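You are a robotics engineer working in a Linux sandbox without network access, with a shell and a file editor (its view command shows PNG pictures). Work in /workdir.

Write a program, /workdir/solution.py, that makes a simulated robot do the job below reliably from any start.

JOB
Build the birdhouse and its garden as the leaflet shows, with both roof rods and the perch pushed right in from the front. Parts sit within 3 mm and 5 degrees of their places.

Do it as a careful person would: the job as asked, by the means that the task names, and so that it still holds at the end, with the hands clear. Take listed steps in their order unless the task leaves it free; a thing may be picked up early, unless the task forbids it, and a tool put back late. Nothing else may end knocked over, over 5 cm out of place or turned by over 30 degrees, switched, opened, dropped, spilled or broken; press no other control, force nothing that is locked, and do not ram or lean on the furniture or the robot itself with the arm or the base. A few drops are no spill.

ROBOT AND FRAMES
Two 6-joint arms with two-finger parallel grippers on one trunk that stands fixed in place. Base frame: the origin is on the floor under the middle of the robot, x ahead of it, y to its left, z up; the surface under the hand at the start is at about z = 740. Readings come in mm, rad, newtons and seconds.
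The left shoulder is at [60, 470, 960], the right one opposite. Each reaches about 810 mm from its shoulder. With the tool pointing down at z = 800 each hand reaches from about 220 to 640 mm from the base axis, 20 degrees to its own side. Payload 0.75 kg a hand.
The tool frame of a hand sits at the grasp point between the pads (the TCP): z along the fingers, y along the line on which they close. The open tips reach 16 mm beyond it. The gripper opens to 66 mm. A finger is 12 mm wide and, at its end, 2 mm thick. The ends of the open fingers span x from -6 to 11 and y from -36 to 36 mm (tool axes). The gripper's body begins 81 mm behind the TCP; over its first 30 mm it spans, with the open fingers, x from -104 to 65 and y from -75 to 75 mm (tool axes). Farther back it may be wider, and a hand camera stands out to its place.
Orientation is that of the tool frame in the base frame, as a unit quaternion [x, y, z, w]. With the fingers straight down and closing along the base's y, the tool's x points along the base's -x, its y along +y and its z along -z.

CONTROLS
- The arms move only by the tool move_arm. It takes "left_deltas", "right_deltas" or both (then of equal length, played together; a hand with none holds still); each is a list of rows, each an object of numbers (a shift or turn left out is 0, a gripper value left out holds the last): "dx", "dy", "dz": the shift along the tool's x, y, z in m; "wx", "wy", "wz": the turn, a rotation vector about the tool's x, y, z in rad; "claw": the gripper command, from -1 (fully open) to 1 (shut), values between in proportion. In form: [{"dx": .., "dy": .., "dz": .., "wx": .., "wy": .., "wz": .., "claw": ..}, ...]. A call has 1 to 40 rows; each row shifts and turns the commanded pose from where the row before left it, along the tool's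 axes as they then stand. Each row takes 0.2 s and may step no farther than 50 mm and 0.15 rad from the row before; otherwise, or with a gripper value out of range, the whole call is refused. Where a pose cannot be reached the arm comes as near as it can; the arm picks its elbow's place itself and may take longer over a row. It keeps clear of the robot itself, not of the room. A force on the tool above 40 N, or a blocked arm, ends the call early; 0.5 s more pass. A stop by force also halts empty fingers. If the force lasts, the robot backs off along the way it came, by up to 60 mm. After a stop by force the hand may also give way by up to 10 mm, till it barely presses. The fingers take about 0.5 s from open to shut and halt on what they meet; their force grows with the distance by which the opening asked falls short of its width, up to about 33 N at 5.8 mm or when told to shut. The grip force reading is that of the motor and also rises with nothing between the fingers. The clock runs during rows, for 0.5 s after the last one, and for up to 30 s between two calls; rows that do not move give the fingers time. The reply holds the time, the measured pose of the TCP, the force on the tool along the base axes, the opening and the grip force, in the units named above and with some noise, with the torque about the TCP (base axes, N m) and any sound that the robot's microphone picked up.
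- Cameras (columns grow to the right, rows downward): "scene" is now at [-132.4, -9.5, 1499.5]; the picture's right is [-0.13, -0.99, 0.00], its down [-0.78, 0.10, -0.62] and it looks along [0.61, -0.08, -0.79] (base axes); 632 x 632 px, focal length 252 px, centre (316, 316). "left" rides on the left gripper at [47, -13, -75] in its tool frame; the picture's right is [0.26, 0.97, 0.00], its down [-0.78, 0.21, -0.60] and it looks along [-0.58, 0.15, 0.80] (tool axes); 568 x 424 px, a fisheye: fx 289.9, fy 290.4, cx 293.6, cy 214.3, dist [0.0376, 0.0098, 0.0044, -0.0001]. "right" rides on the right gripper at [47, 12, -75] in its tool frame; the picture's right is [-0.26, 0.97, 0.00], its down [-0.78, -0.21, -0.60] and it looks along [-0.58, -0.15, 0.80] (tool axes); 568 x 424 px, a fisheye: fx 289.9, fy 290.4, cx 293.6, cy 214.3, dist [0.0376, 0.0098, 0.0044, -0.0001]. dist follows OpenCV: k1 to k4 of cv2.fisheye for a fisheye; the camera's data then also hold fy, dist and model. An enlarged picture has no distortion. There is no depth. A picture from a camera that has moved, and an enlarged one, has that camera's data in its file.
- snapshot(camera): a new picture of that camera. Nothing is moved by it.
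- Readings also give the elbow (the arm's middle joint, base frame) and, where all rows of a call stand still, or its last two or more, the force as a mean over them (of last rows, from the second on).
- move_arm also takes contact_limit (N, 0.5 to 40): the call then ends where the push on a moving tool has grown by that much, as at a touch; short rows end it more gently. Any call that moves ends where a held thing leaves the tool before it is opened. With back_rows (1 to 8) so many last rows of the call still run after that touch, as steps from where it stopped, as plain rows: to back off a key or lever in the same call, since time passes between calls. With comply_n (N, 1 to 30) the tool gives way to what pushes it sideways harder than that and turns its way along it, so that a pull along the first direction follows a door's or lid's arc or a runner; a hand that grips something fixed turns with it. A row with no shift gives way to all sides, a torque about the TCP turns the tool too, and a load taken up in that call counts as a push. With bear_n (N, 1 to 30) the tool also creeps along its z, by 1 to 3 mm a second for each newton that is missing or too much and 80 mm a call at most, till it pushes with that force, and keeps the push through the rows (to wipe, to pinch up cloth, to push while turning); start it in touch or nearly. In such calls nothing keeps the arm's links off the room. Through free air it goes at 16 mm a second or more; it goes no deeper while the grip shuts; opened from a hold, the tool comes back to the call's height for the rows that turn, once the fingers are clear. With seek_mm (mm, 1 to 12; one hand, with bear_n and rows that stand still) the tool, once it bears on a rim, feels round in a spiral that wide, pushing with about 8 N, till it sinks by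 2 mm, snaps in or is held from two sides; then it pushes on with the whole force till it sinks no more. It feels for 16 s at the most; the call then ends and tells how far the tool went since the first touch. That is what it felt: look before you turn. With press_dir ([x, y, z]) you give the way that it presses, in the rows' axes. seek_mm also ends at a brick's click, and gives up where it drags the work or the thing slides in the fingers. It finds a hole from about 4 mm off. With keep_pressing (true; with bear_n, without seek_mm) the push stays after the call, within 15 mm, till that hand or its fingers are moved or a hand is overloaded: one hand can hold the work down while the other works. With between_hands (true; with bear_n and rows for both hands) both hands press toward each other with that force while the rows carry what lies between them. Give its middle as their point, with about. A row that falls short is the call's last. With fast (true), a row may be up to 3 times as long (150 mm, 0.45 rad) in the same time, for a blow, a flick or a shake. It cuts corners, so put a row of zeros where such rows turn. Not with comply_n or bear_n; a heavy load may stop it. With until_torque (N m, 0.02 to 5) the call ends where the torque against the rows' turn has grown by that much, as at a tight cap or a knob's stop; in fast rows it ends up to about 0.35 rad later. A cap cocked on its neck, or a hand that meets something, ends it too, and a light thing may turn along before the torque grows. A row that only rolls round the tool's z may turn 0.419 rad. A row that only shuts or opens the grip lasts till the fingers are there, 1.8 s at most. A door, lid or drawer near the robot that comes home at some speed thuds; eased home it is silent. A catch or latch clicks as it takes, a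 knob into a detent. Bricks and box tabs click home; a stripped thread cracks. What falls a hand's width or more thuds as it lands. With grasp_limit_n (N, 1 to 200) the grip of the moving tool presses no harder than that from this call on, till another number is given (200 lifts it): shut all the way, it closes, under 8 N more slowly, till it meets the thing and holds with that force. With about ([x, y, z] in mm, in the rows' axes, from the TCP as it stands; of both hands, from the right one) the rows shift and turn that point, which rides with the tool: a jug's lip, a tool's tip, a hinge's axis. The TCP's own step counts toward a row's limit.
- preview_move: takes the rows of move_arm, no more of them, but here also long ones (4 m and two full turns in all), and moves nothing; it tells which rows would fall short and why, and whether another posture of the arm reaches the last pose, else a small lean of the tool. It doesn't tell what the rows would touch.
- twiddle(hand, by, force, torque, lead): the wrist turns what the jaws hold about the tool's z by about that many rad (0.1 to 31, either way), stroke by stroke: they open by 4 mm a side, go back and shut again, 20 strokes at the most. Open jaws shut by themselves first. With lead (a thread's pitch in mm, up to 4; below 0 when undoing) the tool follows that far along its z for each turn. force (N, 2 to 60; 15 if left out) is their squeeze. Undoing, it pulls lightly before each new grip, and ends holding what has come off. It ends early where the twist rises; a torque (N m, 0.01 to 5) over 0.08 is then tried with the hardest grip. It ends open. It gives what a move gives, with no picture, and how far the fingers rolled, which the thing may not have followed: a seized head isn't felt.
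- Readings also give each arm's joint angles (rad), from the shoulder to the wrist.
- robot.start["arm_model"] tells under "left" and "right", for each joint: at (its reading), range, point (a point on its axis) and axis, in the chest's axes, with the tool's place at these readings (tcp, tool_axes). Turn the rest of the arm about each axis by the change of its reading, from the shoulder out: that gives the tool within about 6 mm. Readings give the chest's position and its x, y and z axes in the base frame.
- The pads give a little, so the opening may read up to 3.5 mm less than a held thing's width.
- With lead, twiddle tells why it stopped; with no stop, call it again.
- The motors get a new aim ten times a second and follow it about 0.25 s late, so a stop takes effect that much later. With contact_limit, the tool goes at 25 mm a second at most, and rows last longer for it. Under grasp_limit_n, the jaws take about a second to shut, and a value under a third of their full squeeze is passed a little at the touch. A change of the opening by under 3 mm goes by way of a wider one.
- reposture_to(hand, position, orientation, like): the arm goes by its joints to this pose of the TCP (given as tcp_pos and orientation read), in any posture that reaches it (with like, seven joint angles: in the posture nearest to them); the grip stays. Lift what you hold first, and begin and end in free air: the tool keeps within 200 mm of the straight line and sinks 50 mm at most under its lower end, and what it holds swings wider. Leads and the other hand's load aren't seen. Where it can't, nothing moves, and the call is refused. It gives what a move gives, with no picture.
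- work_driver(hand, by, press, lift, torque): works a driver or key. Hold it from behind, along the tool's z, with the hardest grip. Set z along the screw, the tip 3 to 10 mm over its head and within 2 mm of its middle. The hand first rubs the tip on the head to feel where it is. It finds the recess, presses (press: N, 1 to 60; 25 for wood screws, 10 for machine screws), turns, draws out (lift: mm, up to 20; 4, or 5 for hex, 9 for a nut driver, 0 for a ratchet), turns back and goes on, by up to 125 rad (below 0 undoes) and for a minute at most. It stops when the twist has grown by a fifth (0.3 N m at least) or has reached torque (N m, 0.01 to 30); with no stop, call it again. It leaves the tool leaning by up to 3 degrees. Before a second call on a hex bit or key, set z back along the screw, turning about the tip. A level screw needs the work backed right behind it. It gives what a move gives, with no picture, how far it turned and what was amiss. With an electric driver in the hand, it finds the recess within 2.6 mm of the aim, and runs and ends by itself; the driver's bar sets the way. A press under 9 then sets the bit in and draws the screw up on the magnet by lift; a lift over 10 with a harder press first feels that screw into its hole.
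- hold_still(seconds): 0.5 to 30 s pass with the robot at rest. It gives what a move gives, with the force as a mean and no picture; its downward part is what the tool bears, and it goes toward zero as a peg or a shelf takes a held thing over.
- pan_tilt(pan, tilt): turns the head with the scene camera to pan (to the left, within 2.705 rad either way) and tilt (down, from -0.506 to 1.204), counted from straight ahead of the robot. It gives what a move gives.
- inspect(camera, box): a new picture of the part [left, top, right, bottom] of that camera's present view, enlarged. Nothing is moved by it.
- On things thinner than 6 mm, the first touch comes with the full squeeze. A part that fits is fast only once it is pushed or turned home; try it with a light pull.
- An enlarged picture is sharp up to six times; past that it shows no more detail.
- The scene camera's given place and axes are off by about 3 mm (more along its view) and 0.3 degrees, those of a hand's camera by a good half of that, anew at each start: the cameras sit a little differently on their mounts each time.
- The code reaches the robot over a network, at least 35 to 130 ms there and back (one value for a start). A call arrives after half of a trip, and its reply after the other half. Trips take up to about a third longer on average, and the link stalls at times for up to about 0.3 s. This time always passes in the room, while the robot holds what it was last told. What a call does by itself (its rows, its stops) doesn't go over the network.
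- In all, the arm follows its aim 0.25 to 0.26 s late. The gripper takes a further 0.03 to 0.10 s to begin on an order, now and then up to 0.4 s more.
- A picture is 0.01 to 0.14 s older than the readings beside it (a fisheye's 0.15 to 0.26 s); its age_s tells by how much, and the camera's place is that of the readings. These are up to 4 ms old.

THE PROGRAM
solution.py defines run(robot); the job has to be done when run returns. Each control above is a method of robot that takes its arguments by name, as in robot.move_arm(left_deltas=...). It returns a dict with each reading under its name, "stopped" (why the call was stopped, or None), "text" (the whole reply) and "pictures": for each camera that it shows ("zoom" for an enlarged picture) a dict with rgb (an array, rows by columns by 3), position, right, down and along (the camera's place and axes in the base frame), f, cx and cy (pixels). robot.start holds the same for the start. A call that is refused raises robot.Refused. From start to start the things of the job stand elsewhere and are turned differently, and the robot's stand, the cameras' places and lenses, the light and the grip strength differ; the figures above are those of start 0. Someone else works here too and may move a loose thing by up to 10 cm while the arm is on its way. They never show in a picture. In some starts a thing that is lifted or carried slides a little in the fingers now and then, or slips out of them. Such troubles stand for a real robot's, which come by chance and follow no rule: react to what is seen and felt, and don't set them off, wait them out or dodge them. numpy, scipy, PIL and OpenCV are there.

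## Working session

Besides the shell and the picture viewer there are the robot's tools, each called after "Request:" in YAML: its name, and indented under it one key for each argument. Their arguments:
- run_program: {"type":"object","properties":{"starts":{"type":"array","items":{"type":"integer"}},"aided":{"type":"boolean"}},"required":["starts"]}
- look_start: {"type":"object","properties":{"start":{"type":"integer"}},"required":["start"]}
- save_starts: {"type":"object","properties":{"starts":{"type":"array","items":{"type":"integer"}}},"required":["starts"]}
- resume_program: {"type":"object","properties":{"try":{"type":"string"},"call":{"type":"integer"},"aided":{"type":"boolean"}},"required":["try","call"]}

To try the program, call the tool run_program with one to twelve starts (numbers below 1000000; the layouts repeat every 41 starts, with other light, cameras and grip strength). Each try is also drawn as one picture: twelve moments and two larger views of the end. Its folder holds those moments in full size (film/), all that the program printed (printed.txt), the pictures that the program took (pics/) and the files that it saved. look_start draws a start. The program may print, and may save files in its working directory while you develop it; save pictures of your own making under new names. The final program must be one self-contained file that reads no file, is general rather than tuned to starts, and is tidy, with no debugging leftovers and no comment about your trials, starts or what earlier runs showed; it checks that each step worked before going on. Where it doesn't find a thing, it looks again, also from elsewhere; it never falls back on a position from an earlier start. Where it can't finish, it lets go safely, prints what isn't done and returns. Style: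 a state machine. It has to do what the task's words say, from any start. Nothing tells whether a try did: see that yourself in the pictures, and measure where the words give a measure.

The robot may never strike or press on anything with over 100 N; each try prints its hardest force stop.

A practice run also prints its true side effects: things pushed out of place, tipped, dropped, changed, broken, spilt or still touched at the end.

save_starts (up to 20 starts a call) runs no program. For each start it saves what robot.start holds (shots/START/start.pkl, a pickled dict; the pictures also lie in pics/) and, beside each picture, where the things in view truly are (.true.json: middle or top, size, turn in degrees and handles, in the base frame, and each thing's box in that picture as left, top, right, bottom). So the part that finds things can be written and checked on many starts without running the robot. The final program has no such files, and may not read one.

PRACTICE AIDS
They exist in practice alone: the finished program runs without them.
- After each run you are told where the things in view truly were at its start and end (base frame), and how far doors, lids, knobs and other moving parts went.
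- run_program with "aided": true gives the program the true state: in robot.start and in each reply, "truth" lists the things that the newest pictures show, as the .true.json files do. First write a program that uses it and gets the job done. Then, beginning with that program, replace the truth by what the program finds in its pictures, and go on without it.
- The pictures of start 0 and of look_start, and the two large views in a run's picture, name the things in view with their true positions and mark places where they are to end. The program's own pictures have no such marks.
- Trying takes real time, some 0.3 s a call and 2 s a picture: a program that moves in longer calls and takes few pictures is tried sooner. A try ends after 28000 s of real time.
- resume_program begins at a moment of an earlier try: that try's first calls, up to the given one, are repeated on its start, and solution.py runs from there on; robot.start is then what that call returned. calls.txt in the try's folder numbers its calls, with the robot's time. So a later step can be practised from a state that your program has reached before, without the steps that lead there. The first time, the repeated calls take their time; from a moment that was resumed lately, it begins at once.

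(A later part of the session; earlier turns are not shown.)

```bash
cd /workdir && sed -n 1,300p src/f_plan.py
```

```text
# ---------------------------------------------------------------- keeping clear

def side_points(shape):
    """A grid of points on each side face of a shape."""
    share = np.linspace(0, 1, 7)[:, None, None]
    a, b, c, d = np.moveaxis(shape.quads, 1, 0)
    low, high = a + share * (b - a), d + share * (c - d)
    return np.unique((low + share[:, None] * (high - low)).reshape(-1, 3).round(1), axis=0)


PROBES = {SHAPES["finger"]: side_points(SHAPES["finger"])}


def probes(shape):
    """Points that stand for a shape's surface in tests of clearance."""
    if shape not in PROBES:
        PROBES[shape] = np.vstack([shape.outline_points(np.clip(shape.radius / 11, 4, 20)), shape.skin()[0][::2]])
    return PROBES[shape]


def clearance(shape, frames, obstacles, table=True):
    """For each pose of a shape, its distance from the obstacles and the table; 25 mm at most."""
    result = np.full(len(frames), 25.0)
    middles = place_of(frames, shape.middle)
    low = middles[:, 2] < TABLE_Z + shape.radius + 25
    if table and low.any():
        result[low] = np.minimum(carry(frames[low], probes(shape))[..., 2].min(1) - TABLE_Z, 25)
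    for body in obstacles:
        back = inverse(body.pose)
        beyond = np.abs(carry(back, middles) - body.shape.middle) - (body.shape.high - body.shape.low) / 2
        near = norm(np.maximum(beyond, 0)) < shape.radius + 20
        if near.any():
            distances = body.shape.distance(carry(back @ frames[near], probes(shape)))
            result[near] = np.minimum(result[near], distances.min(1))
    return result


def hand_room(tools, gaps, things, touched=None):
    """The room to spare around palm and fingers in each tool pose; the fingers may meet the touched thing."""
    others = [thing for thing in things if thing is not touched]
    fingers = [clearance(SHAPES["finger"], tools @ frame, others) for frame in finger_frames(gaps)]
    return np.minimum.reduce([clearance(SHAPES["palm"], tools, things) - 4, *fingers])


def arm_room(arm, joints, things):
    """The room to spare around forearm and wrist, and what the robot, going by its readings, keeps to its body."""
    _, fore, wrist, _ = arm.frames(joints)
    own = [thing for thing in things if thing.name == "deck"]
    return np.minimum.reduce([clearance(SHAPES["forearm"], fore, things) - 10, clearance(SHAPES["wrist"], wrist, things) - 8,
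                              clearance(SHAPES["palm"], arm.shoulder @ link_frames(joints)[3], own, False) - 7])


def room(world, arm, joints, more=()):
    """The room to spare around a whole arm and its load in each posture."""
    own = [arm.held, *arm.limbs, *arm.fingers]
    things, tools = [body for body in [*world.known(), *world.links, *more] if body not in own], arm.tool(joints)
    spare = np.minimum(arm_room(arm, joints, things), hand_room(tools, arm.gap, things))
    return spare if arm.held is None else np.minimum(spare, clearance(arm.held.shape, tools @ arm.held.local, things))


def tightness(spare):
    return np.where(spare < 0.3, np.inf, 2.5 * np.maximum(1 - spare / 6, 0) ** 2)


def strain(joints):
    """How awkward each posture of sequences (.. x n x 6) is for fine work; infinite where it can't be reached."""
    margin, bend = np.minimum(joints - JOINT_LOW, JOINT_HIGH - joints), np.abs(joints[..., 4])
    cost = (6 * np.maximum(0.25 - margin, 0).sum(-1) + 2 * np.maximum(1.0 - joints[..., 2], 0)
            + 6 * np.maximum(0.4 - bend, 0))
    leap = np.abs(np.diff(joints, axis=-2, prepend=joints[..., :1, :])).max(-1)
    return np.where((margin < 0.03).any(-1) | (bend < 0.15) | (leap > 1.2), np.inf, cost)


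def easiest(arm, poses):
    """For sequences of tool poses (m x n), the joints and the worst strain with the better bend of the wrist."""
    joints = np.stack([arm.solve(poses, flip, 0) for flip in (1, -1)])
    costs = strain(joints).max(-1) + np.array([[0], [0.7]])
    better = np.argmin(costs, 0), np.arange(len(poses))
    return joints[better], costs[better]


def displaced(joints, offset):
    """The posture with the hand shifted by about this offset."""
    frame = link_frames(joints)[3]
    wrist = place_of(frame, -HAND * Z)
    moved = wrist + offset
    moved[:2] *= min(1, np.sqrt(max(max(norm(wrist), 590) ** 2 - moved[2] ** 2, 1)) / norm(moved[:2]))
    result = joints_for(pose(moved - wrist) @ frame, np.sign(joints[4]))
    if np.abs(result - joints)[3:].max() > 1 or not within_limits(result):
        result[3:] = joints[3:]
    return np.clip(result, JOINT_LOW, JOINT_HIGH) if offset.any() else joints


def way_up(world, arm, joints):
    """The steep direction in which the hand leaves a posture with the most room."""
    ways = [Z] + [Z + lean * turn(Z, angle)[:3, 0] for lean in (0.4, 1) for angle in np.arange(8) * np.pi / 4]
    postures = np.array([displaced(joints, way * height) for way in ways for height in (15, 35, 60, 90)])
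    return ways[np.argmax(np.minimum(room(world, arm, postures), 13).reshape(len(ways), -1).sum(1))]


def route(world, arm, goal):
    """Corners in joint space that take an arm and its load to the goal posture clear of everything."""
    ends = np.array([arm.joints, goal])
    spare_at_ends, places = room(world, arm, ends), link_frames(ends)[3][:, :3, 3]
    leave, arrive = way_up(world, arm, arm.joints), way_up(world, arm, goal)
    options = []
    for first, second in ((0, 0), (40, 40), (90, 40), (40, 90), (110, 110), (170, 110), (110, 170), (190, 190), (270, 270)):
        corners = np.array([arm.joints, displaced(arm.joints, leave * first / 2), displaced(arm.joints, leave * first),
                            displaced(goal, arrive * second), displaced(goal, arrive * second / 2), goal])
        path = np.vstack([np.linspace(a, b, int(np.abs((b - a) * (40, 40, 40, 16, 20, 10)).max()) + 2)[1:]
                          for a, b in zip(corners, corners[1:])])
        away = norm(link_frames(path)[3][:, None, :3, 3] - places)
        wanted = np.minimum((spare_at_ends - 1.5 + 0.1 * np.maximum(away - 30, 0)).min(1), 14)
        shortfall = (wanted - room(world, arm, path)).max()
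        if shortfall <= 0:
            return corners[1:]
        options.append((shortfall, corners[1:]))
    shortfall, corners = min(options, key=lambda option: option[0])
    log("  route short by", shortfall, spare_at_ends)  #DBG
    if shortfall > 9:
        raise Setback(f"the {arm.side} arm has no clear way")
    return corners


def vantage(world, arm, target, distance, azimuth, elevation, roll=0.0, more=()):
    """The posture that has a hand's camera look at a point from about this far and this direction."""
    changes = np.array(list(itertools.product(np.arange(-3, 4) * 0.3, np.arange(-2, 4) * 0.2, np.arange(-3, 4) * 0.4,
                                              (0, 0.25, 0.6))))
    around, up = azimuth + changes[:, 0], np.clip(elevation + changes[:, 1], 0.15, 1.5)
    out = np.c_[np.cos(around) * np.cos(up), np.sin(around) * np.cos(up), np.sin(up)]
    eyes = pose(target + out * distance * (1 + changes[:, 3:]), axes(-out, -Z)) @ turn(Z, roll + changes[:, 2])
    tools = eyes @ inverse(pose(arm.camera.local[:3, 3], axes((-0.3, 0.08 * arm.sign, 0.95), X)))
    joints = arm.solve(tools, 1, 1)
    costs = strain(joints[:, None])[:, 0] + (changes ** 2 * (2, 4, 1, 4)).sum(1)
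    for index in np.array_split(np.argsort(costs)[:min(np.isfinite(costs).sum(), 300)], 15):
        clear = room(world, arm, joints[index], more) >= 14 if len(index) else np.zeros(0, bool)
        if clear.any():
            return joints[index[np.argmax(clear)]]
    raise Setback(f"the {arm.side} hand cannot get a view")


# ---------------------------------------------------------------- grips and seats

HALF_TURN = turn(Z, np.array([0, np.pi]))
ACROSS = turn(Z, np.pi / 2)
ALL_ROUND = np.arange(24) * 15 * DEG
STANDOFF, LIFT, HOVER = 50.0, 28.0, 18.0


def tip_reach(tilt):
    """How far the fingertips reach beyond the pads' middle in a direction at this tilt from their own."""
    return 6.3 * abs(np.cos(tilt * DEG)) + 5.5 * abs(np.sin(tilt * DEG))


def board_grips(spots, opening=18, step=7.5):
    """Grips on a board's faces from rows of (x, z, least tilt, most tilt, best tilt, cost)."""
    return [(shift(x, 0, z) @ turn(Y, np.pi + tilt * DEG), cost + ((tilt - best) / 45) ** 2, 6, opening)
            for x, z, least, most, best, cost in spots for tilt in np.arange(least, most + 1, step)]


def round_grips(frame, spots, sink, spare):
    """Grips across a turned part from rows of (place on its axis, width, least, most and best tilt, cost).

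    The fingertips reach no more than `sink` beyond the axis.
    """
    return [(frame @ shift(min(sink - tip_reach(90 - tilt), 0), 0, z) @ turn(Y, tilt * DEG),
             cost + ((tilt - best) / 45) ** 2, width, width + spare)
            for z, width, least, most, best, cost in spots for tilt in range(least, most + 1, 15)]


def pinch_grips(frame, width, opening, sink, cost, tilts=range(-45, 46, 15)):
    """Grips from above the frame that close along its y and reach so far under its origin."""
    return [(frame @ shift(z=tip_reach(tilt) - sink) @ turn(Y, np.pi + tilt * DEG), cost + (tilt / 40) ** 2, width, opening)
            for tilt in tilts]


def flat_grips(spots):
    """Grips on the edges of a board that lies flat, from rows of (x, z, angle of the pinch from x, width, opening)."""
    return [grip for x, z, angle, width, opening in spots for side in ((1, -1) if x else (1,))
            for grip in pinch_grips(shift(side * x, 3, z) @ turn(Y, side * angle) @ pose(rotation=np.c_[Z, X, Y]),
                                    width, opening, 4.8, 3, range(-30, 31, 15))]


def both_sides(grips):
    return [(twin @ frame, *rest) for frame, *rest in grips for twin in HALF_TURN]


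class Kind:
    """How things of one shape are handled.

    A grip is given as the pads' pose on the thing, its cost, the width there and the fingers' opening for it.
    The twins are the turns that leave the thing the same; the noses are the points that go in first.
    The spare grips serve only to pass the thing to the other hand.
    """

    def __init__(self, twins, noses, grips, spare_grips=()):
        pads, self.costs, self.widths, self.openings = (np.repeat(column, 2, 0) for column in zip(*grips, *spare_grips))
        pads[1::2] = pads[1::2] @ HALF_TURN[1]
        self.grips, self.twins, self.noses = twins @ (pads @ pose(-PAD))[:, None], twins, noses
        self.spare = np.arange(len(pads)) >= 2 * len(grips)


def floor_grips():
    """Pinches between a slot and the floor's edge."""
    bars = [bar for side in (-1, 1) for bar in [(shift(70.075 * side, HOUSE_Y - 5) @ ACROSS, 29.85, 0),
                                                (shift(48 * side, -100.575), 8.85, 0.5), (shift(28 * side, 92.575), 24.85, 1)]]
    return [grip for frame, width, cost in bars for grip in pinch_grips(frame, width, width + 4.4, 5.8, cost)]


GABLE_SPOTS = [(0, 115, 0, 60, 0, 0), (36, 92, -30, 75, 20, 2)]
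GABLE_SIDES = [(44, 50, 45, 120, 75, 0.5)]
GABLE_TABS = [(-28, 0, -8), (28, 0, -8)]
LUG_PINCH = (42.1, 115.2, PITCH, 20, 28)
TULIP = Kind(turn(Z, ALL_ROUND), [(0, 0, -8)], round_grips(np.eye(4), [(37, 22, 90, 180, 165, 0)], 8, 14),
             round_grips(np.eye(4), [(14, 8, 90, 90, 90, 1)], 4, 12))
KINDS = {SHAPES[name]: kind for name, kind in {
    "floor": Kind(HALF_TURN[:1], [], floor_grips()),
    "plain gable": Kind(HALF_TURN, GABLE_TABS, board_grips(GABLE_SPOTS),
                        board_grips(GABLE_SIDES, step=15) + flat_grips([LUG_PINCH])),
    "entrance gable": Kind(HALF_TURN[:1], GABLE_TABS, both_sides(board_grips(GABLE_SPOTS, 24)), both_sides(
        board_grips(GABLE_SIDES, step=15) + flat_grips([LUG_PINCH, (34.9, 80, 0, 40.2, 52)]))),
    "wall": Kind(HALF_TURN, [(-20, 0, -8), (20, 0, -8)],
                 board_grips([(0, 81, 0, 60, 0, 0), (12, 82, -45, 45, 0, 0.3), (22, 83, -45, 45, 0, 0.8)]),
                 board_grips([(34, 72, 15, 60, 45, 0.3), (33, 40, 45, 120, 90, 0.3)], step=15) + flat_grips([(24.9, 60, 0, 37.2, 45)])),
    "ridge": Kind(HALF_TURN, [(-47, 0, 0), (47, 0, 0)], board_grips([(0, 29, 0, 60, 0, 0), (13, 36, -60, 60, 0, 0.7)]),
                  board_grips([(48, 32, 15, 135, 75, 0.3)], step=15) + flat_grips([(30, 26, np.pi / 2, 52, 62)])),
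    "roof": Kind(np.concatenate([HALF_TURN, HALF_TURN @ turn(X, np.pi)]), [(-47, 0, 0), (47, 0, 0)],
                 board_grips([(53.5 + tip_reach(90 - tilt), z, tilt, tilt, 70, z / 60)
                              for z in (0, 12, 24, 34) for tilt in np.arange(30, 91, 7.5)]),
                 board_grips([(15, 30, -45, 45, 0, 0.3)], step=15) + flat_grips([(57.65, 0, 0, 14.7, 19.4)])),
    "rod": Kind(turn(Y, ALL_ROUND), [(0, 128, 0)], round_grips(LYING, [(-10, 14, 15, 90, 45, 0)], 5, 9),
                round_grips(LYING, [(50, 6, 60, 120, 90, 0.5)], 3.5, 12)),
    "perch": Kind(turn(Y, ALL_ROUND), [(0, 16, 0)],
                  round_grips(LYING, [(-32, 13, 15, 75, 45, 0.2), (-19, 13, 30, 90, 45, 0)], 3.5, 9),
                  round_grips(LYING, [(9, 8, 90, 135, 105, 0.5)], 3.5, 9) + pinch_grips(shift(y=-12), 56, 66, 3.5, 1, [0])),
    "fence": Kind(HALF_TURN, [(-14, 0, -8), (14, 0, -8)],
                  board_grips([(0, 23, 0, 60, 0, 0), (8, 24, -60, 60, 0, 0.3), (23, 24, -45, 75, 15, 1.2)])
                  + pinch_grips(shift(z=21) @ ACROSS, 60, 66, 7, 0.7, range(0, 61, 15)),
                  board_grips([(23, 8, 105, 150, 120, 0.5)], step=15) + flat_grips([(0, 14, 0, 60, 66), (8, 14.75, np.pi / 2, 46.5, 56)])),
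    "pink tulip": TULIP,
    "yellow tulip": TULIP,
}.items()}


class Seat:
    """A place for a part on a base, and the way out of it.

    The gates tell how far out along that way the part meets a narrow opening.
    A swerve is a sideways shift that the way takes on between two such depths.
    """

    def __init__(self, name, shape, base, local, gates, out=Z, swerve=(0 * Z, (0, 1))):
        self.name, self.shape, self.base, self.local = name, shape, base, local
        self.gates, self.out, self.swerve, self.hover = gates, out, swerve, max(gates[0] + HOVER, swerve[1][1] + 6)
        self.part, self.done = None, False

    @property
    def way(self):
        return self.base.pose[:3, :3] @ self.out

    def pose_at(self, depth):
        aside = np.multiply.outer(np.interp(depth, self.swerve[1], (0, 1)), self.swerve[0])
        return self.base.pose @ pose(np.multiply.outer(depth, self.out) + aside) @ self.local

    def stages(self, grips):
        """For each grip the tool's poses when hovering, half way in, home and drawn back."""
        poses = self.pose_at([self.hover, self.hover / 2, 0]) @ grips[..., None, :, :]
        return np.concatenate([poses, poses[..., -1:, :, :] @ shift(z=-STANDOFF)], -3)

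    def miss(self, frame, points):
        """For a part's pose, how far these points are out along the way and aside of it, and how far it is turned."""
        places = carry(frame, points)
        out = (places - carry(self.pose_at(0), points)) @ self.way
        aside = norm(np.cross(places - carry(self.pose_at(out.mean()), points), self.way))
        turned_by = step_of(inverse(self.pose_at(0)) @ frame)[3:] * (1 - self.shape.axis)
        return out.max(), aside.max(), norm(turned_by)

    def holds(self, frame, millimetres, degrees):
        out, aside, turned_by = self.miss(frame, [self.shape.middle])
        return np.hypot(out, aside) < millimetres and turned_by < degrees * DEG


def leaflet_steps(floor):
    """The seats that each step of the leaflet fills."""
    def seat(name, shape, *more):
        return Seat(name, SHAPES[shape], floor, *more)

    sides = (("left", -1), ("right", 1))
    return [
        [seat("back gable", "plain gable", shift(y=BACK_Y), [8.5])],
        [seat("front gable", "entrance gable", shift(y=FRONT_Y), [8.5])],
        [seat(name + " wall", "wall", shift(52 * side, HOUSE_Y) @ ACROSS, [126.5, 8.5], Z, (-9 * side * X, (11.5, 120)))
         for name, side in sides],
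        [seat("ridge", "ridge", shift(0, HOUSE_Y, 107.7) @ ACROSS, [27, 14.6, 12.3])],
        [seat(name + " roof panel", "roof", shift(y=HOUSE_Y) @ slope(side) @ pose(3 * Z, np.c_[Y, Z, X]), [20],
              slope(side)[:3, 2]) for name, side in sides],
        [seat(name + " rod", "rod", shift(y=HOUSE_Y - 65) @ slope(side) @ shift(z=EYE_HEIGHT), [113, 19], -Y,
              (6 * slope(side)[:3, 2], (116, 140))) for name, side in sides],
        [seat("perch", "perch", shift(0, FRONT_Y - 9, 44), [16], -Y)],
        [seat(name + " fence", "fence", shift(48 * side, -93), [8.5]) for name, side in sides]
```

```bash
cd /workdir && sed -n 301,570p src/f_plan.py
```

```text
        + [seat(name, name, shift(60 * side, -58), [8]) for name, side in (("pink tulip", -1), ("yellow tulip", 1))],
    ]


# ---------------------------------------------------------------- planning

Transfer = namedtuple("Transfer", "cost arm part seat grip width opening flip passes_on", defaults=[False])
HANDOVER_COST = 3.0
MEETINGS = pose((370, 0, 1040), Rotation.from_quat(RANDOM.normal(size=(1500, 4))).as_matrix())


def pick_stages(tools):
    """The tool's poses around grips: standing off, half way, gripping and lifted."""
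    return np.stack([tools @ shift(z=-STANDOFF), tools @ shift(z=-STANDOFF / 2), tools, shift(z=LIFT) @ tools], -3)


def rate(arm, stages, gaps, things, touched=None):
    """Costs and wrist bends for the stages (grips x twins x 4) of picking or placing; one gap for each grip."""
    poses, gaps = stages.reshape(-1, 4, 4, 4), np.repeat(gaps, stages.shape[1])
    joints, costs = easiest(arm, poses)
    spare = np.where(np.isfinite(costs), 25.0, 0)
    for stage in (2, 0, 1, 3):
        live = spare > 0
        if live.any():
            spare[live] = np.minimum.reduce([spare[live], arm_room(arm, joints[live, stage], things),
                                             hand_room(poses[live, stage], gaps[live], things, touched)])
    return (costs + tightness(spare)).reshape(stages.shape[:2]), np.sign(joints[:, 0, 4]).reshape(stages.shape[:2])


def rate_picks(arm, part, things, failures=()):
    """Costs and wrist bends for picking a part with each grip and twin; grips like failed ones cost more."""
    kind = KINDS[part.shape]
    costs, flips = rate(arm, pick_stages(part.pose @ kind.grips), kind.openings, things, part)
    for failed in failures:
        if failed.arm is arm and failed.part is part:
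            costs += np.exp(-norm(step_of(inverse(failed.grip) @ kind.grips) / np.repeat([20, 0.3], 3)))
    return costs + kind.costs[:, None], flips


def rate_placing(arm, seat, things):
    """For each grip the cost of bringing a part into the seat with it."""
    kind = KINDS[seat.shape]
    costs = np.full(len(kind.costs), np.inf)
    costs[~kind.spare] = rate(arm, seat.stages(kind.grips[~kind.spare]), kind.widths[~kind.spare] + 5, things)[0].min(1)
    return costs


def transfer(cost, arm, part, seat, index, flip):
    kind = KINDS[part.shape]
    return Transfer(cost, arm, part, seat, kind.grips[index], kind.widths[index[0]], kind.openings[index[0]], flip)


def best_few(costs, count):
    """The indices of the least finite costs, best first."""
    return [np.unravel_index(index, costs.shape) for index in np.argsort(costs, None)[:min(count, np.isfinite(costs).sum())]]


def plan_transfer(world, arms, part, seat, failures):
    """The cheapest way for one hand to pick a part where it is and bring it into a seat."""
    plans = []
    for arm in arms:
        costs, flips = rate_picks(arm, part, world.obstacles(), failures)
        if np.isfinite(costs).any():
            costs += rate_placing(arm, seat, world.obstacles(part))[:, None]
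        plans += [transfer(costs[index], arm, part, seat, index, flips[index]) for index in best_few(costs, 1)]
    return cheapest(plans)


def cheapest(plans):
    return min((plan for plan in plans if plan is not None and np.isfinite(plan.cost)),
               key=lambda plan: plan.cost, default=None)


def plan_placing(world, arm, seat):
    """For the part as it is held, the best of its twins for a seat and the wrist's bend to go with it."""
    twins = KINDS[seat.shape].twins
    stages = seat.stages(twins @ inverse(arm.held.local))
    joints, costs = easiest(arm, stages)
    things, tools = world.obstacles(arm.held), stages.reshape(-1, 4, 4)
    spare = np.minimum(arm_room(arm, joints.reshape(-1, 6), things), hand_room(tools, arm.gap + 3, things))
    costs += tightness(spare.reshape(len(twins), -1).min(1) + 2)
    return next(((twins[index], np.sign(joints[index][0, 4])) for index in best_few(costs, 1)), None)


def plan_meeting(giver, hold, grip, opening, things):
    """The cost and the two postures in which one hand has a part by this hold and the other by this grip."""
    arms = giver, giver.other
    joints, costs = zip(*[easiest(arm, MEETINGS[:, None] @ tool @ shift(z=[0, -STANDOFF]))
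                          for arm, tool in zip(arms, (hold, grip))])
    costs = sum(cost + 0.05 * (posture[:, 0, 3:] ** 2) @ (2, 0, 1) for cost, posture in zip(costs, joints))
    for (index,) in best_few(costs, 10):
        giving, taking = (posture[index] for posture in joints)
        around = things + giver.ghosts(giving[0])[:3]
        spare = [arm_room(giver, giving, things), hand_room(giver.tool(giving), opening, things),
                 arm_room(giver.other, taking, around), hand_room(giver.other.tool(taking), opening, around)]
        if np.min(spare) > 10:
            return costs[index], giving[0], taking[0]
    return np.inf, None, None


def rate_partners(kind, hold, opening):
    """For each grip and twin the cost of taking a part with it from a hand that has it by this hold."""
    tools, gaps = MEETINGS[0] @ kind.grips.reshape(-1, 4, 4), np.repeat(kind.openings, len(kind.twins))
    spare = np.where(kind.grips[..., :3, 2] @ hold[:3, 2] < 0.75, 25.0, 0).ravel()
    for own, other in ((0, 0), (25, 0), (0, 25)):
        live = spare > 3.6
        giver = hand_at(MEETINGS[0] @ hold @ shift(z=-other), opening)
        spare[live] = np.minimum(spare[live], hand_room(tools[live] @ shift(z=-own), gaps[live], giver))
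    return HANDOVER_COST + kind.costs[:, None] + tightness(spare / 2 - 1.5).reshape(len(kind.costs), -1)


@functools.cache
def spare_partners(kind):
    """The costs of passing a part from each spare grip to each grip."""
    return np.array([rate_partners(kind, hold, opening).min(1)
                     for hold, opening in zip(kind.grips[kind.spare, 0], kind.openings[kind.spare])])


def rate_holds(world, arms, part, seat):
    """For each arm and grip the cost of getting a part from there into its seat, maybe by handovers."""
    kind = KINDS[part.shape]
    costs = {arm: rate_placing(arm, seat, world.obstacles(part)) for arm in arms}
    for arm in 2 * arms:
        costs[arm][kind.spare] = (spare_partners(kind) + costs[arm.other]).min(1)
    return costs


def plan_handover(world, giving, holds):
    """The other hand's transfer of a part that it takes over, and the posture in which it is held out to it."""
    part, taker = giving.part, giving.arm.other
    kind = KINDS[part.shape]
    costs = rate_partners(kind, giving.grip, giving.opening) + holds[taker][:, None]
    for index in best_few(costs, 12):
        taking = transfer(costs[index], taker, part, giving.seat, index, 1)
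        cost, held_out, posture = plan_meeting(giving.arm, giving.grip, taking.grip, taking.opening, world.obstacles(part))
        if cost < 2:
            return taking._replace(flip=np.sign(posture[4]), passes_on=kind.spare[index[0]]), held_out
    return None, None


def plan_relay(world, arms, part, seat, failures):
    """The cheapest pick of a part that goes to its seat by way of the other hand."""
    holds, plans = rate_holds(world, arms, part, seat), []
    for arm in arms:
        costs, flips = rate_picks(arm, part, world.obstacles(), failures)
        costs[costs > costs.min(1, keepdims=True)] = np.inf
        spare = KINDS[part.shape].spare[:, None]
        for index in best_few(np.where(spare, costs + holds[arm][:, None], np.inf), 3) + best_few(np.where(spare, np.inf, costs), 8):
            pick = transfer(costs[index], arm, part, seat, index, flips[index])
            taking = plan_handover(world, pick, holds)[0]
            if taking is not None:
                plans.append(pick._replace(cost=pick.cost + taking.cost, passes_on=True))
    return cheapest(plans)


def plan_parking(world, arms, tulip, failures):
    """A transfer of a tulip to a free hole of the garden holder."""
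    holder = world["garden holder"]
    holes = [shift(0, y, 15) for y in (25, 75)]
    taken = [thing.local[1, 3] for thing in world.group(holder) if thing is not holder]
    return cheapest(plan_transfer(world, arms, tulip, Seat("garden holder", tulip.shape, holder, hole, [8]), failures)
                    for hole in holes if all(abs(y - hole[1, 3]) > 20 for y in taken))


def plan_setting_down(world, arm):
    """The posture that has the held part lowest on a free place of the table."""
    shape = arm.held.shape
    spots = RANDOM.uniform((world.near_edge + 90, -400, 0), (world.far_edge - 90, 480, 0), (len(MEETINGS), 3))
    frames = pose(spots, MEETINGS[:, :3, :3]) @ pose(-shape.middle)
    frames = shift(z=TABLE_Z + 2 - carry(frames, probes(shape))[..., 2].min(1)) @ frames
    joints, costs = easiest(arm, frames[:, None] @ inverse(arm.held.local) @ shift(z=[0, -STANDOFF]))
    costs += place_of(frames, shape.middle)[:, 2] / 10 - clearance(shape, frames, world.obstacles(arm.held), False) / 2
    costs[room(world, arm, joints[:, 0]) < 1] = np.inf
    if not np.isfinite(costs).any():
        raise Setback(f"there is no place to set the {arm.held.name} down")
    return joints[np.argmin(costs), 0]


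def site_costs(world, arms, work, sites):
    """For each (part, seat) of the work in turn, its cost with the floor at each of the sites."""
    floor, rows = world["floor"], []
    house = [Body(thing.name, thing.shape, None, thing.pose) for thing in world.group(floor)
             if all(thing is not part for part, _ in work)]
    gone = world.group(floor)
    for part, seat in work:
        kind, best = KINDS[part.shape], np.full(len(sites), np.inf)
        gone.append(part)
        stages = seat.stages(kind.grips.reshape(-1, 4, 4))
        fits = tightness(hand_room(stages[:, 2], np.repeat(kind.widths, len(kind.twins)) + 5, house))
        stages = inverse(floor.pose) @ stages[:, [0, 2]]
        for arm in arms:
            picks = rate_picks(arm, part, world.obstacles(*gone))[0].min(1) if part.known else kind.costs
            picks = np.where(kind.spare, np.inf, np.minimum(picks, kind.costs + HANDOVER_COST + 1))
            costs = np.repeat(picks, len(kind.twins)) + fits
            order = np.argsort(costs)[:min(np.isfinite(costs).sum(), 120)]
            for index in order[::len(order) // 40 + 1]:
                open_sites = best > costs[index]
                strains = easiest(arm, sites[open_sites, None] @ stages[index])[1]
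                best[open_sites] = np.minimum(best[open_sites], strains + costs[index])
        rows.append(best)
        house.append(Body(part.name, part.shape, None, seat.pose_at(0)))
    return np.array(rows)


def floor_room(sites, things):
    """For each pose of the floor, how far its outline keeps from the things, seen from above."""
    spare = np.full(sites.shape[:-2], 60.0)
    for thing in things:
        points = carry(thing.pose, thing.shape.edge_points)
        points = points[np.unique(np.round(points[:, :2] / 10), axis=0, return_index=True)[1]]
        near = norm(sites[..., :2, 3] - thing.middle[:2]) < thing.shape.radius + SHAPES["floor"].radius + 40
        beyond = np.abs(carry(inverse(sites[near]), points)[..., :2]) - SHAPES["floor"].high[:2]
        spare[near] = np.minimum(spare[near], beyond.max(-1).min(-1))
    return spare


def plan_drag(world, arms, work):
    """The floor's way to the site that suits the coming work best, and the loose tulips that are in that way."""
    floor = world["floor"]
    start = floor.pose[:3, 3]
    xs, ys = (middle + 20 * np.arange(min((low - middle) // 20, 0), max((high - middle) // 20, 0) + 1)
              for middle, low, high in ((start[0], 320, 640), (start[1], -200, 200)))
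    sites = shift(xs[:, None, None], ys[:, None], start[2]) @ turn(Z, heading(floor.pose) + ALL_ROUND)
    here = (np.argmin(np.abs(xs - start[0])), np.argmin(np.abs(ys - start[1])), 0)
    others = [thing for thing in world.known() if floor not in thing.chain()]
    tulips = [thing for thing in others if KINDS.get(thing.shape) is TULIP and thing.parent is None]
    spare = np.minimum(floor_room(sites, [thing for thing in others if thing not in tulips]),
                       carry(sites, floor.shape.corners)[..., 0].min(-1) - world.near_edge + 15)
    crowded = sum((floor_room(sites, [tulip]) < 22 for tulip in tulips), np.zeros(spare.shape))
    toll = np.where(spare < min(5, spare[here] - 2), np.inf, np.maximum(18 - spare, 0) ** 2 / 200 + 0.2 * crowded)
    moves = np.indices((3, 3, 3)).reshape(3, -1).T - 1
    efforts = 0.12 * norm(moves * (1, 1, 1.6))
    effort = np.full(spare.shape, np.inf)
    effort[here] = 0
    for _ in range(50):
        padded = np.pad(effort, ((1, 1), (1, 1), (0, 0)), constant_values=np.inf)
        arrivals = np.array([np.roll(padded, move, (0, 1, 2))[1:-1, 1:-1] + cost for move, cost in zip(moves, efforts)])
        effort = np.minimum(effort, arrivals.min(0) + toll)
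    nodes = np.argwhere(np.isfinite(effort) & ((sites[..., 0, 3] < 570) | (effort == 0)))
    index = tuple(nodes.T)
    costs = np.minimum(site_costs(world, arms, work, sites[index]), 12)
    excess = costs - costs.min(1, keepdims=True)
    scores = (np.maximum.accumulate(excess).mean(0) + excess.sum(0) + excess[0]
              + effort[index] + (effort[index] > 0) * (1.5 + crowded[index] + 2 * toll[index]))
    path = [tuple(nodes[np.argmin(scores)])]
    log("site", sites[path[0]][:2, 3], heading(sites[path[0]]) / DEG, "score", scores.min(), "now", scores[effort[index] == 0], costs[:, np.argmin(scores)].round(1))  #DBG
    arrivals[len(moves) // 2] = np.inf
    while path[0] != here and len(path) < 60:
        path.insert(0, tuple((path[0] - moves[np.argmin(arrivals[(slice(None), *path[0])])]) % spare.shape))
    way = sites[tuple(np.transpose(path))]
    return way[1:], [tulip for tulip in tulips if floor_room(way[1:], [tulip]).min(initial=60) < 22]


def plan_leg(world, arms, way, failures):
    """The pinch between a slot and the floor's edge that gets farthest along the floor's way, and how far."""
    floor, plans = world["floor"], []
    kind, house = KINDS[floor.shape], world.group(floor)
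    for arm, flip in itertools.product(arms, (1, -1)):
        picks = rate_picks(arm, floor, world.obstacles(), failures)[0][:, 0]
        for index in np.nonzero(np.isfinite(picks))[0]:
            tools = np.concatenate([floor.pose[None], way]) @ kind.grips[index, 0]
            joints = arm.solve(np.stack([tools, tools @ shift(z=-STANDOFF)]), flip, 0)
            things = world.obstacles(*house)
            spare = np.minimum(arm_room(arm, joints[0], things), hand_room(tools, kind.openings[index], things))
            costs = np.maximum.accumulate(strain(joints).max(0) + tightness(spare))[1:]
            count = np.isfinite(costs).sum()
            if count:
                cost = picks[index] + costs[count - 1] + (count < len(way)) * 2 + len(way) - count
                plans.append(transfer(cost, arm, floor, way[:count], (index, 0), flip))
    return cheapest(plans)
```

```bash
cd /workdir && cat src/e_arm.py
```

```text
# ---------------------------------------------------------------- the arms

UPPER_ARM, FOREARM, HAND = np.array([59.55, 0, 300]), 300.0, 199.7
JOINT_LOW = np.array([-2.2, -1.75, 0.36, -2.98, -1.77, -2.98])
JOINT_HIGH = np.array([2.2, 1.17, 2.85, 2.98, 1.95, 2.98])
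SAG = np.array([0, 2.8, 2.3, 11, 6, 45]) / 1000
FRICTION = np.array([2.5, 3.2, 6.5, 2.2, 2.6, 2.0]) / 1000
LOAD_FRICTION = np.array([0, 1.6, 0, 0, 0, 0]) / 1000
LEAST_TURN = np.array([0.6, 0.6, 0.8, 1.5, 1.5, 2.0]) / 1000
WIDEST = 66.0
PAD = np.array([4.0, 0, 10])
# The spread of the joints' zeros, of their bending under load, and of the shoulder's and the camera's places.
TUNING_SPREAD = np.r_[[2.5 * DEG] * 6, 0.002, 0.002, 0.01, 0.01, [4] * 3, [0.25 * DEG] * 3, [1.8] * 3, [0.17 * DEG] * 3]
MODEL_DOUBT = doubt(0.8, 0.25)

SHAPES.update({
    "deck": Shape([block((-220, 190), (-600, 600), (770, 818), ROBOT)], 50),
    "mast": Shape([block((-230, -175), (-30, 30), (818, 1400), ROBOT)], 50),
    "shoulder": Shape([block((-25, 145), (-85, 85), (818, 900), ROBOT)], 50),
    "upper arm": Shape([block((-25, 25), (-52, 52), (0, 325), ROBOT), block((0, 85), (-52, 52), (275, 325), ROBOT)], 20),
    "forearm": Shape([block((-25, 25), (-52, 52), (-25, 90), ROBOT), block((-25, 25), (-32, 32), (90, 215), ROBOT)], 10),
    "wrist": Shape([block((-22, 22), (-32, 32), (-90, 18), ROBOT)], 10),
    "palm": Shape([block((-36, 36), (-36, 36), (-212, -100), ROBOT), block((-30, 32), (-76, 76), (-102, -78), ROBOT),
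                   block((30, 66), (-32, 32), (-112, -72), ROBOT), block((-106, -30), (-26, 26), (-155, -84), ROBOT)], 6),
    "finger": Shape([
        Solid(rectangle(2.5, 4.8, 19, 9.6), 0, 16.3, ROBOT, top=rectangle(4.4, 1.1, 11, 2.2)),
        Solid(rectangle(1.5, 11.5, 44, 20), -30, 0, ROBOT, top=rectangle(2.5, 4.8, 19, 9.6)),
        Solid(rectangle(1, 14, 58, 24), -47, -30, ROBOT, top=rectangle(1.5, 11.5, 44, 20)),
        Solid(rectangle(1, 14, 58, 24), -72, -47, ROBOT)], 3),
})


class Setback(Exception):
    """A step did not work out."""


class Unseen(Setback):
    """The pictures do not show a thing where it was thought to be."""

    @property
    def thing(self):
        return self.args[0]

    def __str__(self):
        return f"the {self.thing.name} is not seen where it should be"


def link_frames(joints):
    """Frames of the upper arm, forearm, wrist and tool, from the shoulder."""
    q = np.moveaxis(joints, -1, 0)
    upper = turn(Z, q[0]) @ turn(Y, q[1])
    fore = upper @ pose(UPPER_ARM) @ turn(Y, q[2])
    wrist = fore @ shift(z=FOREARM) @ turn(Z, q[3])
    return upper, fore, wrist, wrist @ turn(Y, q[4]) @ turn(Z, q[5]) @ shift(z=HAND)


def joint_loads(joints):
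    """The torque of the arm's weight on each joint, in N m."""
    upper, fore, wrist, tool = (frame[..., :3, :3] for frame in link_frames(joints))
    hand = 0.755 * tool @ Z
    lower = hand + 3.4 * fore @ Z
    whole = lower + 5.9 * upper @ unit(UPPER_ARM)
    pairs = [(0 * whole, whole), (upper @ Y, whole), (fore @ Y, lower), (fore @ Z, hand), (wrist @ Y, hand),
             (tool @ Z, -0.1 * tool @ X)]
    return np.stack([axis[..., 1] * lever[..., 0] - axis[..., 0] * lever[..., 1] for axis, lever in pairs], -1)


def joints_for(tool, flip):
    """Joint angles for tool poses seen from the shoulder; flip is the sign of the wrist's bend."""
    wrist = place_of(tool, -HAND * Z)
    length, kink = norm(UPPER_ARM), np.arctan2(UPPER_ARM[0], UPPER_ARM[2])
    bend = np.arccos(np.clip(((wrist ** 2).sum(-1) - length ** 2 - FOREARM ** 2) / (2 * length * FOREARM), -1, 1))
    lean = (np.arctan2(norm(wrist[..., :2]), wrist[..., 2])
            - np.arctan2(FOREARM * np.sin(bend), length + FOREARM * np.cos(bend)))
    waist = np.arctan2(wrist[..., 1], wrist[..., 0])
    rest = turn(Y, -lean - bend) @ turn(Z, -waist) @ tool
    return np.stack([waist, lean - kink, bend + kink, np.arctan2(flip * rest[..., 1, 2], flip * rest[..., 0, 2]),
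                     flip * np.arccos(np.clip(rest[..., 2, 2], -1, 1)),
                     np.arctan2(flip * rest[..., 2, 1], -flip * rest[..., 2, 0])], -1)


def within_limits(joints):
    return ((joints > JOINT_LOW) & (joints < JOINT_HIGH)).all(-1)


class Arm:
    """One arm: where its hand truly is, as learnt from its camera, and how to get it somewhere."""

    def __init__(self, robot, side):
        self.robot, self.side = robot, side
        self.sign = 1 if side == "left" else -1
        self.shoulder = shift(60, 470 * self.sign, 960)
        self.joint_signs = np.array([-self.sign, 1, 1, -self.sign, 1, -self.sign])
        self.tuning, self.tuning_root = np.zeros(len(TUNING_SPREAD)), np.diag(TUNING_SPREAD)
        self.sightings, self.leftovers = [], np.zeros((0, 6))
        self.hand = Body(side + " hand", SHAPES["palm"])
        self.limbs = [Body(name, SHAPES[name]) for name in ("upper arm", "forearm", "wrist")] + [self.hand]
        self.fingers = [Body("finger", SHAPES["finger"], self.hand) for _ in range(2)]
        self.held = self.other = self.way_back = None
        self.shut = False
        self.read(robot.start)
        picture = robot.start["pictures"][side]
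        self.mount = inverse(self.reading) @ picture_pose(picture)
        self.camera = Camera(side, picture, self.hand, self.mount)
        self.command = self.joints - SAG * joint_loads(self.joints)

    def read(self, reply):
        side = self.side
        self.reading = pose(reply[side + "_tcp_pos"], Rotation.from_quat(reply[side + "_orientation"]).as_matrix())
        self.gap = reply[side + "_finger_gap"]
        self.force = np.array(reply.get(side + "_mean force", reply[side + "_wrist_force"]))  #DBG
        self.refine(np.delete(reply[side + "_joint angles"], 2) * self.joint_signs)

    def refine(self, joints):
        """Sharpens the coarse joint readings by the reading of the tool's pose."""
        weights = np.r_[[5.0] * 3, [800] * 3]
        trials = joints + np.vstack([np.zeros(6), np.eye(6)]) * 5e-4
        errors = step_of(inverse(self.reading) @ self.shoulder @ link_frames(trials)[3]) * weights
        slopes = (errors[1:] - errors[0]).T
        self.joints = joints - 5e-4 * np.linalg.solve(slopes.T @ slopes + np.eye(6), slopes.T @ errors[0])
        self.place_links()

    def place_links(self):
        for limb, frame in zip(self.limbs, self.frames(self.joints)):
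            limb.local = frame
        self.hand.local = self.hand.local @ self.trim(self.joints)
        for finger, frame in zip(self.fingers, finger_frames(self.gap)):
            finger.local = frame

    def ghosts(self, joints):
        """Bodies for the limbs and fingers as they would stand in a posture."""
        frames = self.frames(joints)
        return [Body(limb.name, limb.shape, None, frame) for limb, frame in zip(self.limbs[:3], frames)] + hand_at(frames[3], self.gap)

    @property
    def flip(self):
        return 1 if self.joints[4] >= 0 else -1

    def bending(self, joints, tuning):
        """What the true joint angles have over their readings."""
        bend = np.zeros(tuning.shape[:-1] + (6,))
        bend[..., 1:5] = tuning[..., 6:10]
        return tuning[..., :6] + bend * joint_loads(joints)

    def frames(self, joints, tuning=None):
        tuning = self.tuning if tuning is None else tuning
        shoulder = self.shoulder @ nudge(tuning[..., 10:16])
        return [shoulder @ frame for frame in link_frames(joints + self.bending(joints, tuning))]

    def trim(self, joints):
        """What the tuned model left unexplained in nearby postures."""
        postures = np.array([sighting[0] for sighting in self.sightings]).reshape(-1, 6)
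        weights = (norm(joints[..., None, :] - postures) / 0.4 + 1e-3) ** -4
        return nudge(weights @ self.leftovers / (weights.sum(-1, keepdims=True) + 1))

    def tool(self, joints):
        return self.frames(joints)[3] @ self.trim(joints)

    def solve(self, poses, flip, rounds=2):
        """The joint readings at which the hand truly has these poses."""
        poses = inverse(self.shoulder @ nudge(self.tuning[10:16])) @ poses
        joints = joints_for(poses, flip) - self.tuning[:6]
        for _ in range(rounds):
            joints = joints_for(poses @ inverse(self.trim(joints)), flip) - self.bending(joints, self.tuning)
        return joints

    def camera_errors(self, joints, seen):
        """How far the model's camera lies from where it was seen, and the slopes of that by the tuning."""
        trials = (self.tuning + np.vstack([0 * TUNING_SPREAD, np.diag(TUNING_SPREAD)]) / 100)[:, None]
        errors = step_of(self.camera.local @ inverse(seen) @ self.frames(joints, trials)[3] @ self.mount
                         @ nudge(trials[..., 16:]) @ inverse(self.camera.local))
        return errors[0], np.moveaxis(errors[1:] - errors[0], 0, -1) * 100 / TUNING_SPREAD

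    def hand_doubt(self):
        root = self.camera_errors(self.joints[None], self.camera.pose)[1][0] @ self.tuning_root
        return root @ root.T + 2 * MODEL_DOUBT

    def learn(self):
        """Retunes the model after the hand's pose has been fitted to pictures."""
        self.sightings = [sighting for sighting in self.sightings if norm(sighting[0] - self.joints) > 0.2]
        self.sightings.append((self.joints, self.camera.pose,
                               np.linalg.cholesky(np.linalg.inv(4 * self.hand.covariance + MODEL_DOUBT)).T))
        note("row", "sightings", (self.side, self.joints, self.camera.pose, self.hand.covariance, self.mount))  #DBG
        joints, seen, weights = (np.array(column) for column in zip(*self.sightings))
        for _ in range(3):
            errors, slopes = self.camera_errors(joints, seen)
            errors, slopes = weights @ errors[..., None], weights @ slopes
            trust = (1 + (errors ** 2).sum(1, keepdims=True) / 15) ** -0.5 if len(joints) > 4 else 1
            errors, slopes = (errors * trust).ravel(), (slopes * trust).reshape(-1, len(self.tuning))
            covariance = np.linalg.inv(slopes.T @ slopes + np.diag(TUNING_SPREAD ** -2))
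            self.tuning = self.tuning - covariance @ (slopes.T @ errors + self.tuning / TUNING_SPREAD ** 2)
        self.tuning_root = np.linalg.cholesky((covariance + covariance.T) / 2)
        mount = self.mount @ nudge(self.tuning[16:])
        if self.held is not None:
            self.held.local = mount @ inverse(self.camera.local) @ self.held.local
        self.camera.local = mount
        self.leftovers = step_of(inverse(self.frames(joints)[3]) @ seen @ inverse(mount))
        log("  learn", self.side, len(joints), "left over", self.leftovers[-1, :3], self.leftovers[-1, 3:] / DEG)  #DBG
        self.place_links()

    def play(self, steps, **options):
        """Sends rows of steps, each maybe with a gripper command, and reads both arms."""
        keys = ("dx", "dy", "dz", "wx", "wy", "wz", "claw")
        rows = [dict(zip(keys, map(float, (*step[:3] / 1000, *step[3:])))) for step in steps]
        reply = self.robot.move_arm(**{self.side + "_deltas": rows}, **options)
        note("clock", reply["clock"])  #DBG
        self.read(reply)
        self.other.read(reply)
        note("reply", reply)  #DBG
        if reply["stopped"]:
            self.command = self.joints - SAG * joint_loads(self.joints)
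            raise Setback(f"the {self.side} arm was stopped: {reply['stopped']}")

    def grip(self, gap):
        self.shut = gap == 0
        self.play([np.r_[np.zeros(6), claw(gap)]] * 2)

    def follow(self, path, gain=0.8, **options):
        """Goes through rows of joint readings, leading each joint by its sag and friction.

        The lead against friction is taken back at the end, so that the arm rests without creeping.
        The gain is the share of the final miss that later moves allow for.
        """
        for rows in np.array_split(path, len(path) // 33 + 1):
            loads = joint_loads(rows)
            leads = np.clip(np.diff(rows, axis=0, prepend=self.joints[None]) / 1e-4, -1, 1)
            leads *= np.abs(rows - self.joints).max(0) > LEAST_TURN
            commands = rows - SAG * loads + leads * (FRICTION + LOAD_FRICTION * np.abs(loads))
            commands = np.vstack([self.command, commands, commands[-1], rows[-1] - SAG * loads[-1]])
            tools = link_frames(commands)[3]
            tools = np.concatenate([tools[:1]] + [between(a, b, 49, 0.147) for a, b in zip(tools, tools[1:])])
            steps, self.command = step_of(inverse(tools[:-1]) @ tools[1:]), commands[-1]
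            started = self.joints  #DBG
            self.play(steps, **options)
            note("row", "moves", (self.side, started, rows, leads[-1], self.joints, gain, self.force, options))  #DBG
            if np.abs(self.joints - rows[-1]).max() > 0.6:
                self.reposture(rows[-1])
            else:
                self.command = self.command + gain * (self.joints - rows[-1])

    def reposture(self, joints):
        """Has the robot take up a posture that it did not keep to while following the tool's poses."""
        command = joints - SAG * joint_loads(joints)
        goal = self.shoulder @ link_frames(command)[3]
        log("  REPOSTURE", self.joints, joints)  #DBG
        try:
            self.read(self.robot.reposture_to(
                hand=self.side, position=goal[:3, 3].tolist(), like=np.insert(command * self.joint_signs, 2, 0).tolist(),
                orientation=Rotation.from_matrix(goal[:3, :3]).as_quat().tolist()))
            self.command = command
        except self.robot.Refused as refusal:
            self.command = self.joints - SAG * joint_loads(self.joints)
            raise Setback(f"the {self.side} arm cannot change its posture: {refusal}") from refusal

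    def paced(self, corners, speed):
        """Rows along joint-space corners that start and end gently; speed is in mm a row."""
        corners = np.vstack([self.joints, corners])
        dense = np.vstack([corners[:1]] + [np.linspace(a, b, 13)[1:] for a, b in zip(corners, corners[1:])])
        tools = link_frames(dense)[3]
        steps = step_of(inverse(tools[:-1]) @ tools[1:])
        effort = np.maximum.reduce([norm(steps[:, :3]), 290 * norm(steps[:, 3:]), 200 * np.abs(np.diff(dense, axis=0)).max(1)])
        progress = np.r_[0, np.cumsum(effort + 1e-9)]
        ramp = 3 if speed > 20 else 2
        count = int(progress[-1] / speed) + ramp
        strides = np.minimum(np.minimum(np.arange(count) + 1, count - np.arange(count)), ramp)
        marks = np.cumsum(strides) / strides.sum() * progress[-1]
        return np.stack([np.interp(marks, progress, column) for column in dense.T], 1)

    def track(self, poses):
        """Joint readings along poses that go on from the present posture."""
        both = np.stack([self.solve(poses, 1), self.solve(poses, -1)], 1)
        path = [self.joints]
        for pair in both:
            path.append(pair[np.argmin(norm(pair - path[-1]))])
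        path = np.array(path)
        if np.abs(np.diff(path, axis=0)).max() > 0.7 or ((path < JOINT_LOW - 0.05) | (path > JOINT_HIGH + 0.05))[1:].any():
            raise Setback(f"the {self.side} hand cannot get there in a straight line")
        return path[1:]

    def glide(self, *goals, speed=14, gain=0.7):
        """Takes the hand in straight lines through true poses; the robot plays yielding rows most exactly."""
        poses = np.concatenate([between(a, b, 8, 0.04) for a, b in zip((self.hand.pose, *goals), goals)])
        self.follow(self.paced(self.track(poses), speed), gain, comply_n=30)
        log("  glide off by", place_of(self.hand.pose, PAD) - place_of(goals[-1], PAD), self.force, self.gap)  #DBG

    def settle(self, goal, tolerance, tries=3):
        """Glides to a pose till the pads are within the tolerance of their place."""
        for _ in range(tries):
            if norm(place_of(goal, PAD) - place_of(self.hand.pose, PAD)) > tolerance:
                self.glide(goal, speed=7, gain=0.5)

    def press(self, goal, way, speed, gain=0.5):
        """A glide that may be held up along one direction; only its miss across that is allowed for later."""
        self.glide(goal, speed=speed, gain=0)
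        level = pose(way * (way @ (self.hand.pose - goal)[:3, 3])) @ goal
        self.command = self.command + gain * (self.joints - self.track(level[None])[0])


def claw(gap):
    return 1 - 2 * min(gap, WIDEST) / WIDEST


def finger_frames(gap):
    """The two fingers' places in the tool's frame; the second is a mirror image."""
    return [np.diag([1, side, 1, 1]) @ shift(y=gap / 2) for side in (1, -1)]


def hand_at(tool, gap):
    fingers = [Body("finger", SHAPES["finger"], None, tool @ frame) for frame in finger_frames(gap)]
    return [Body("palm", SHAPES["palm"], None, tool), *fingers]
```

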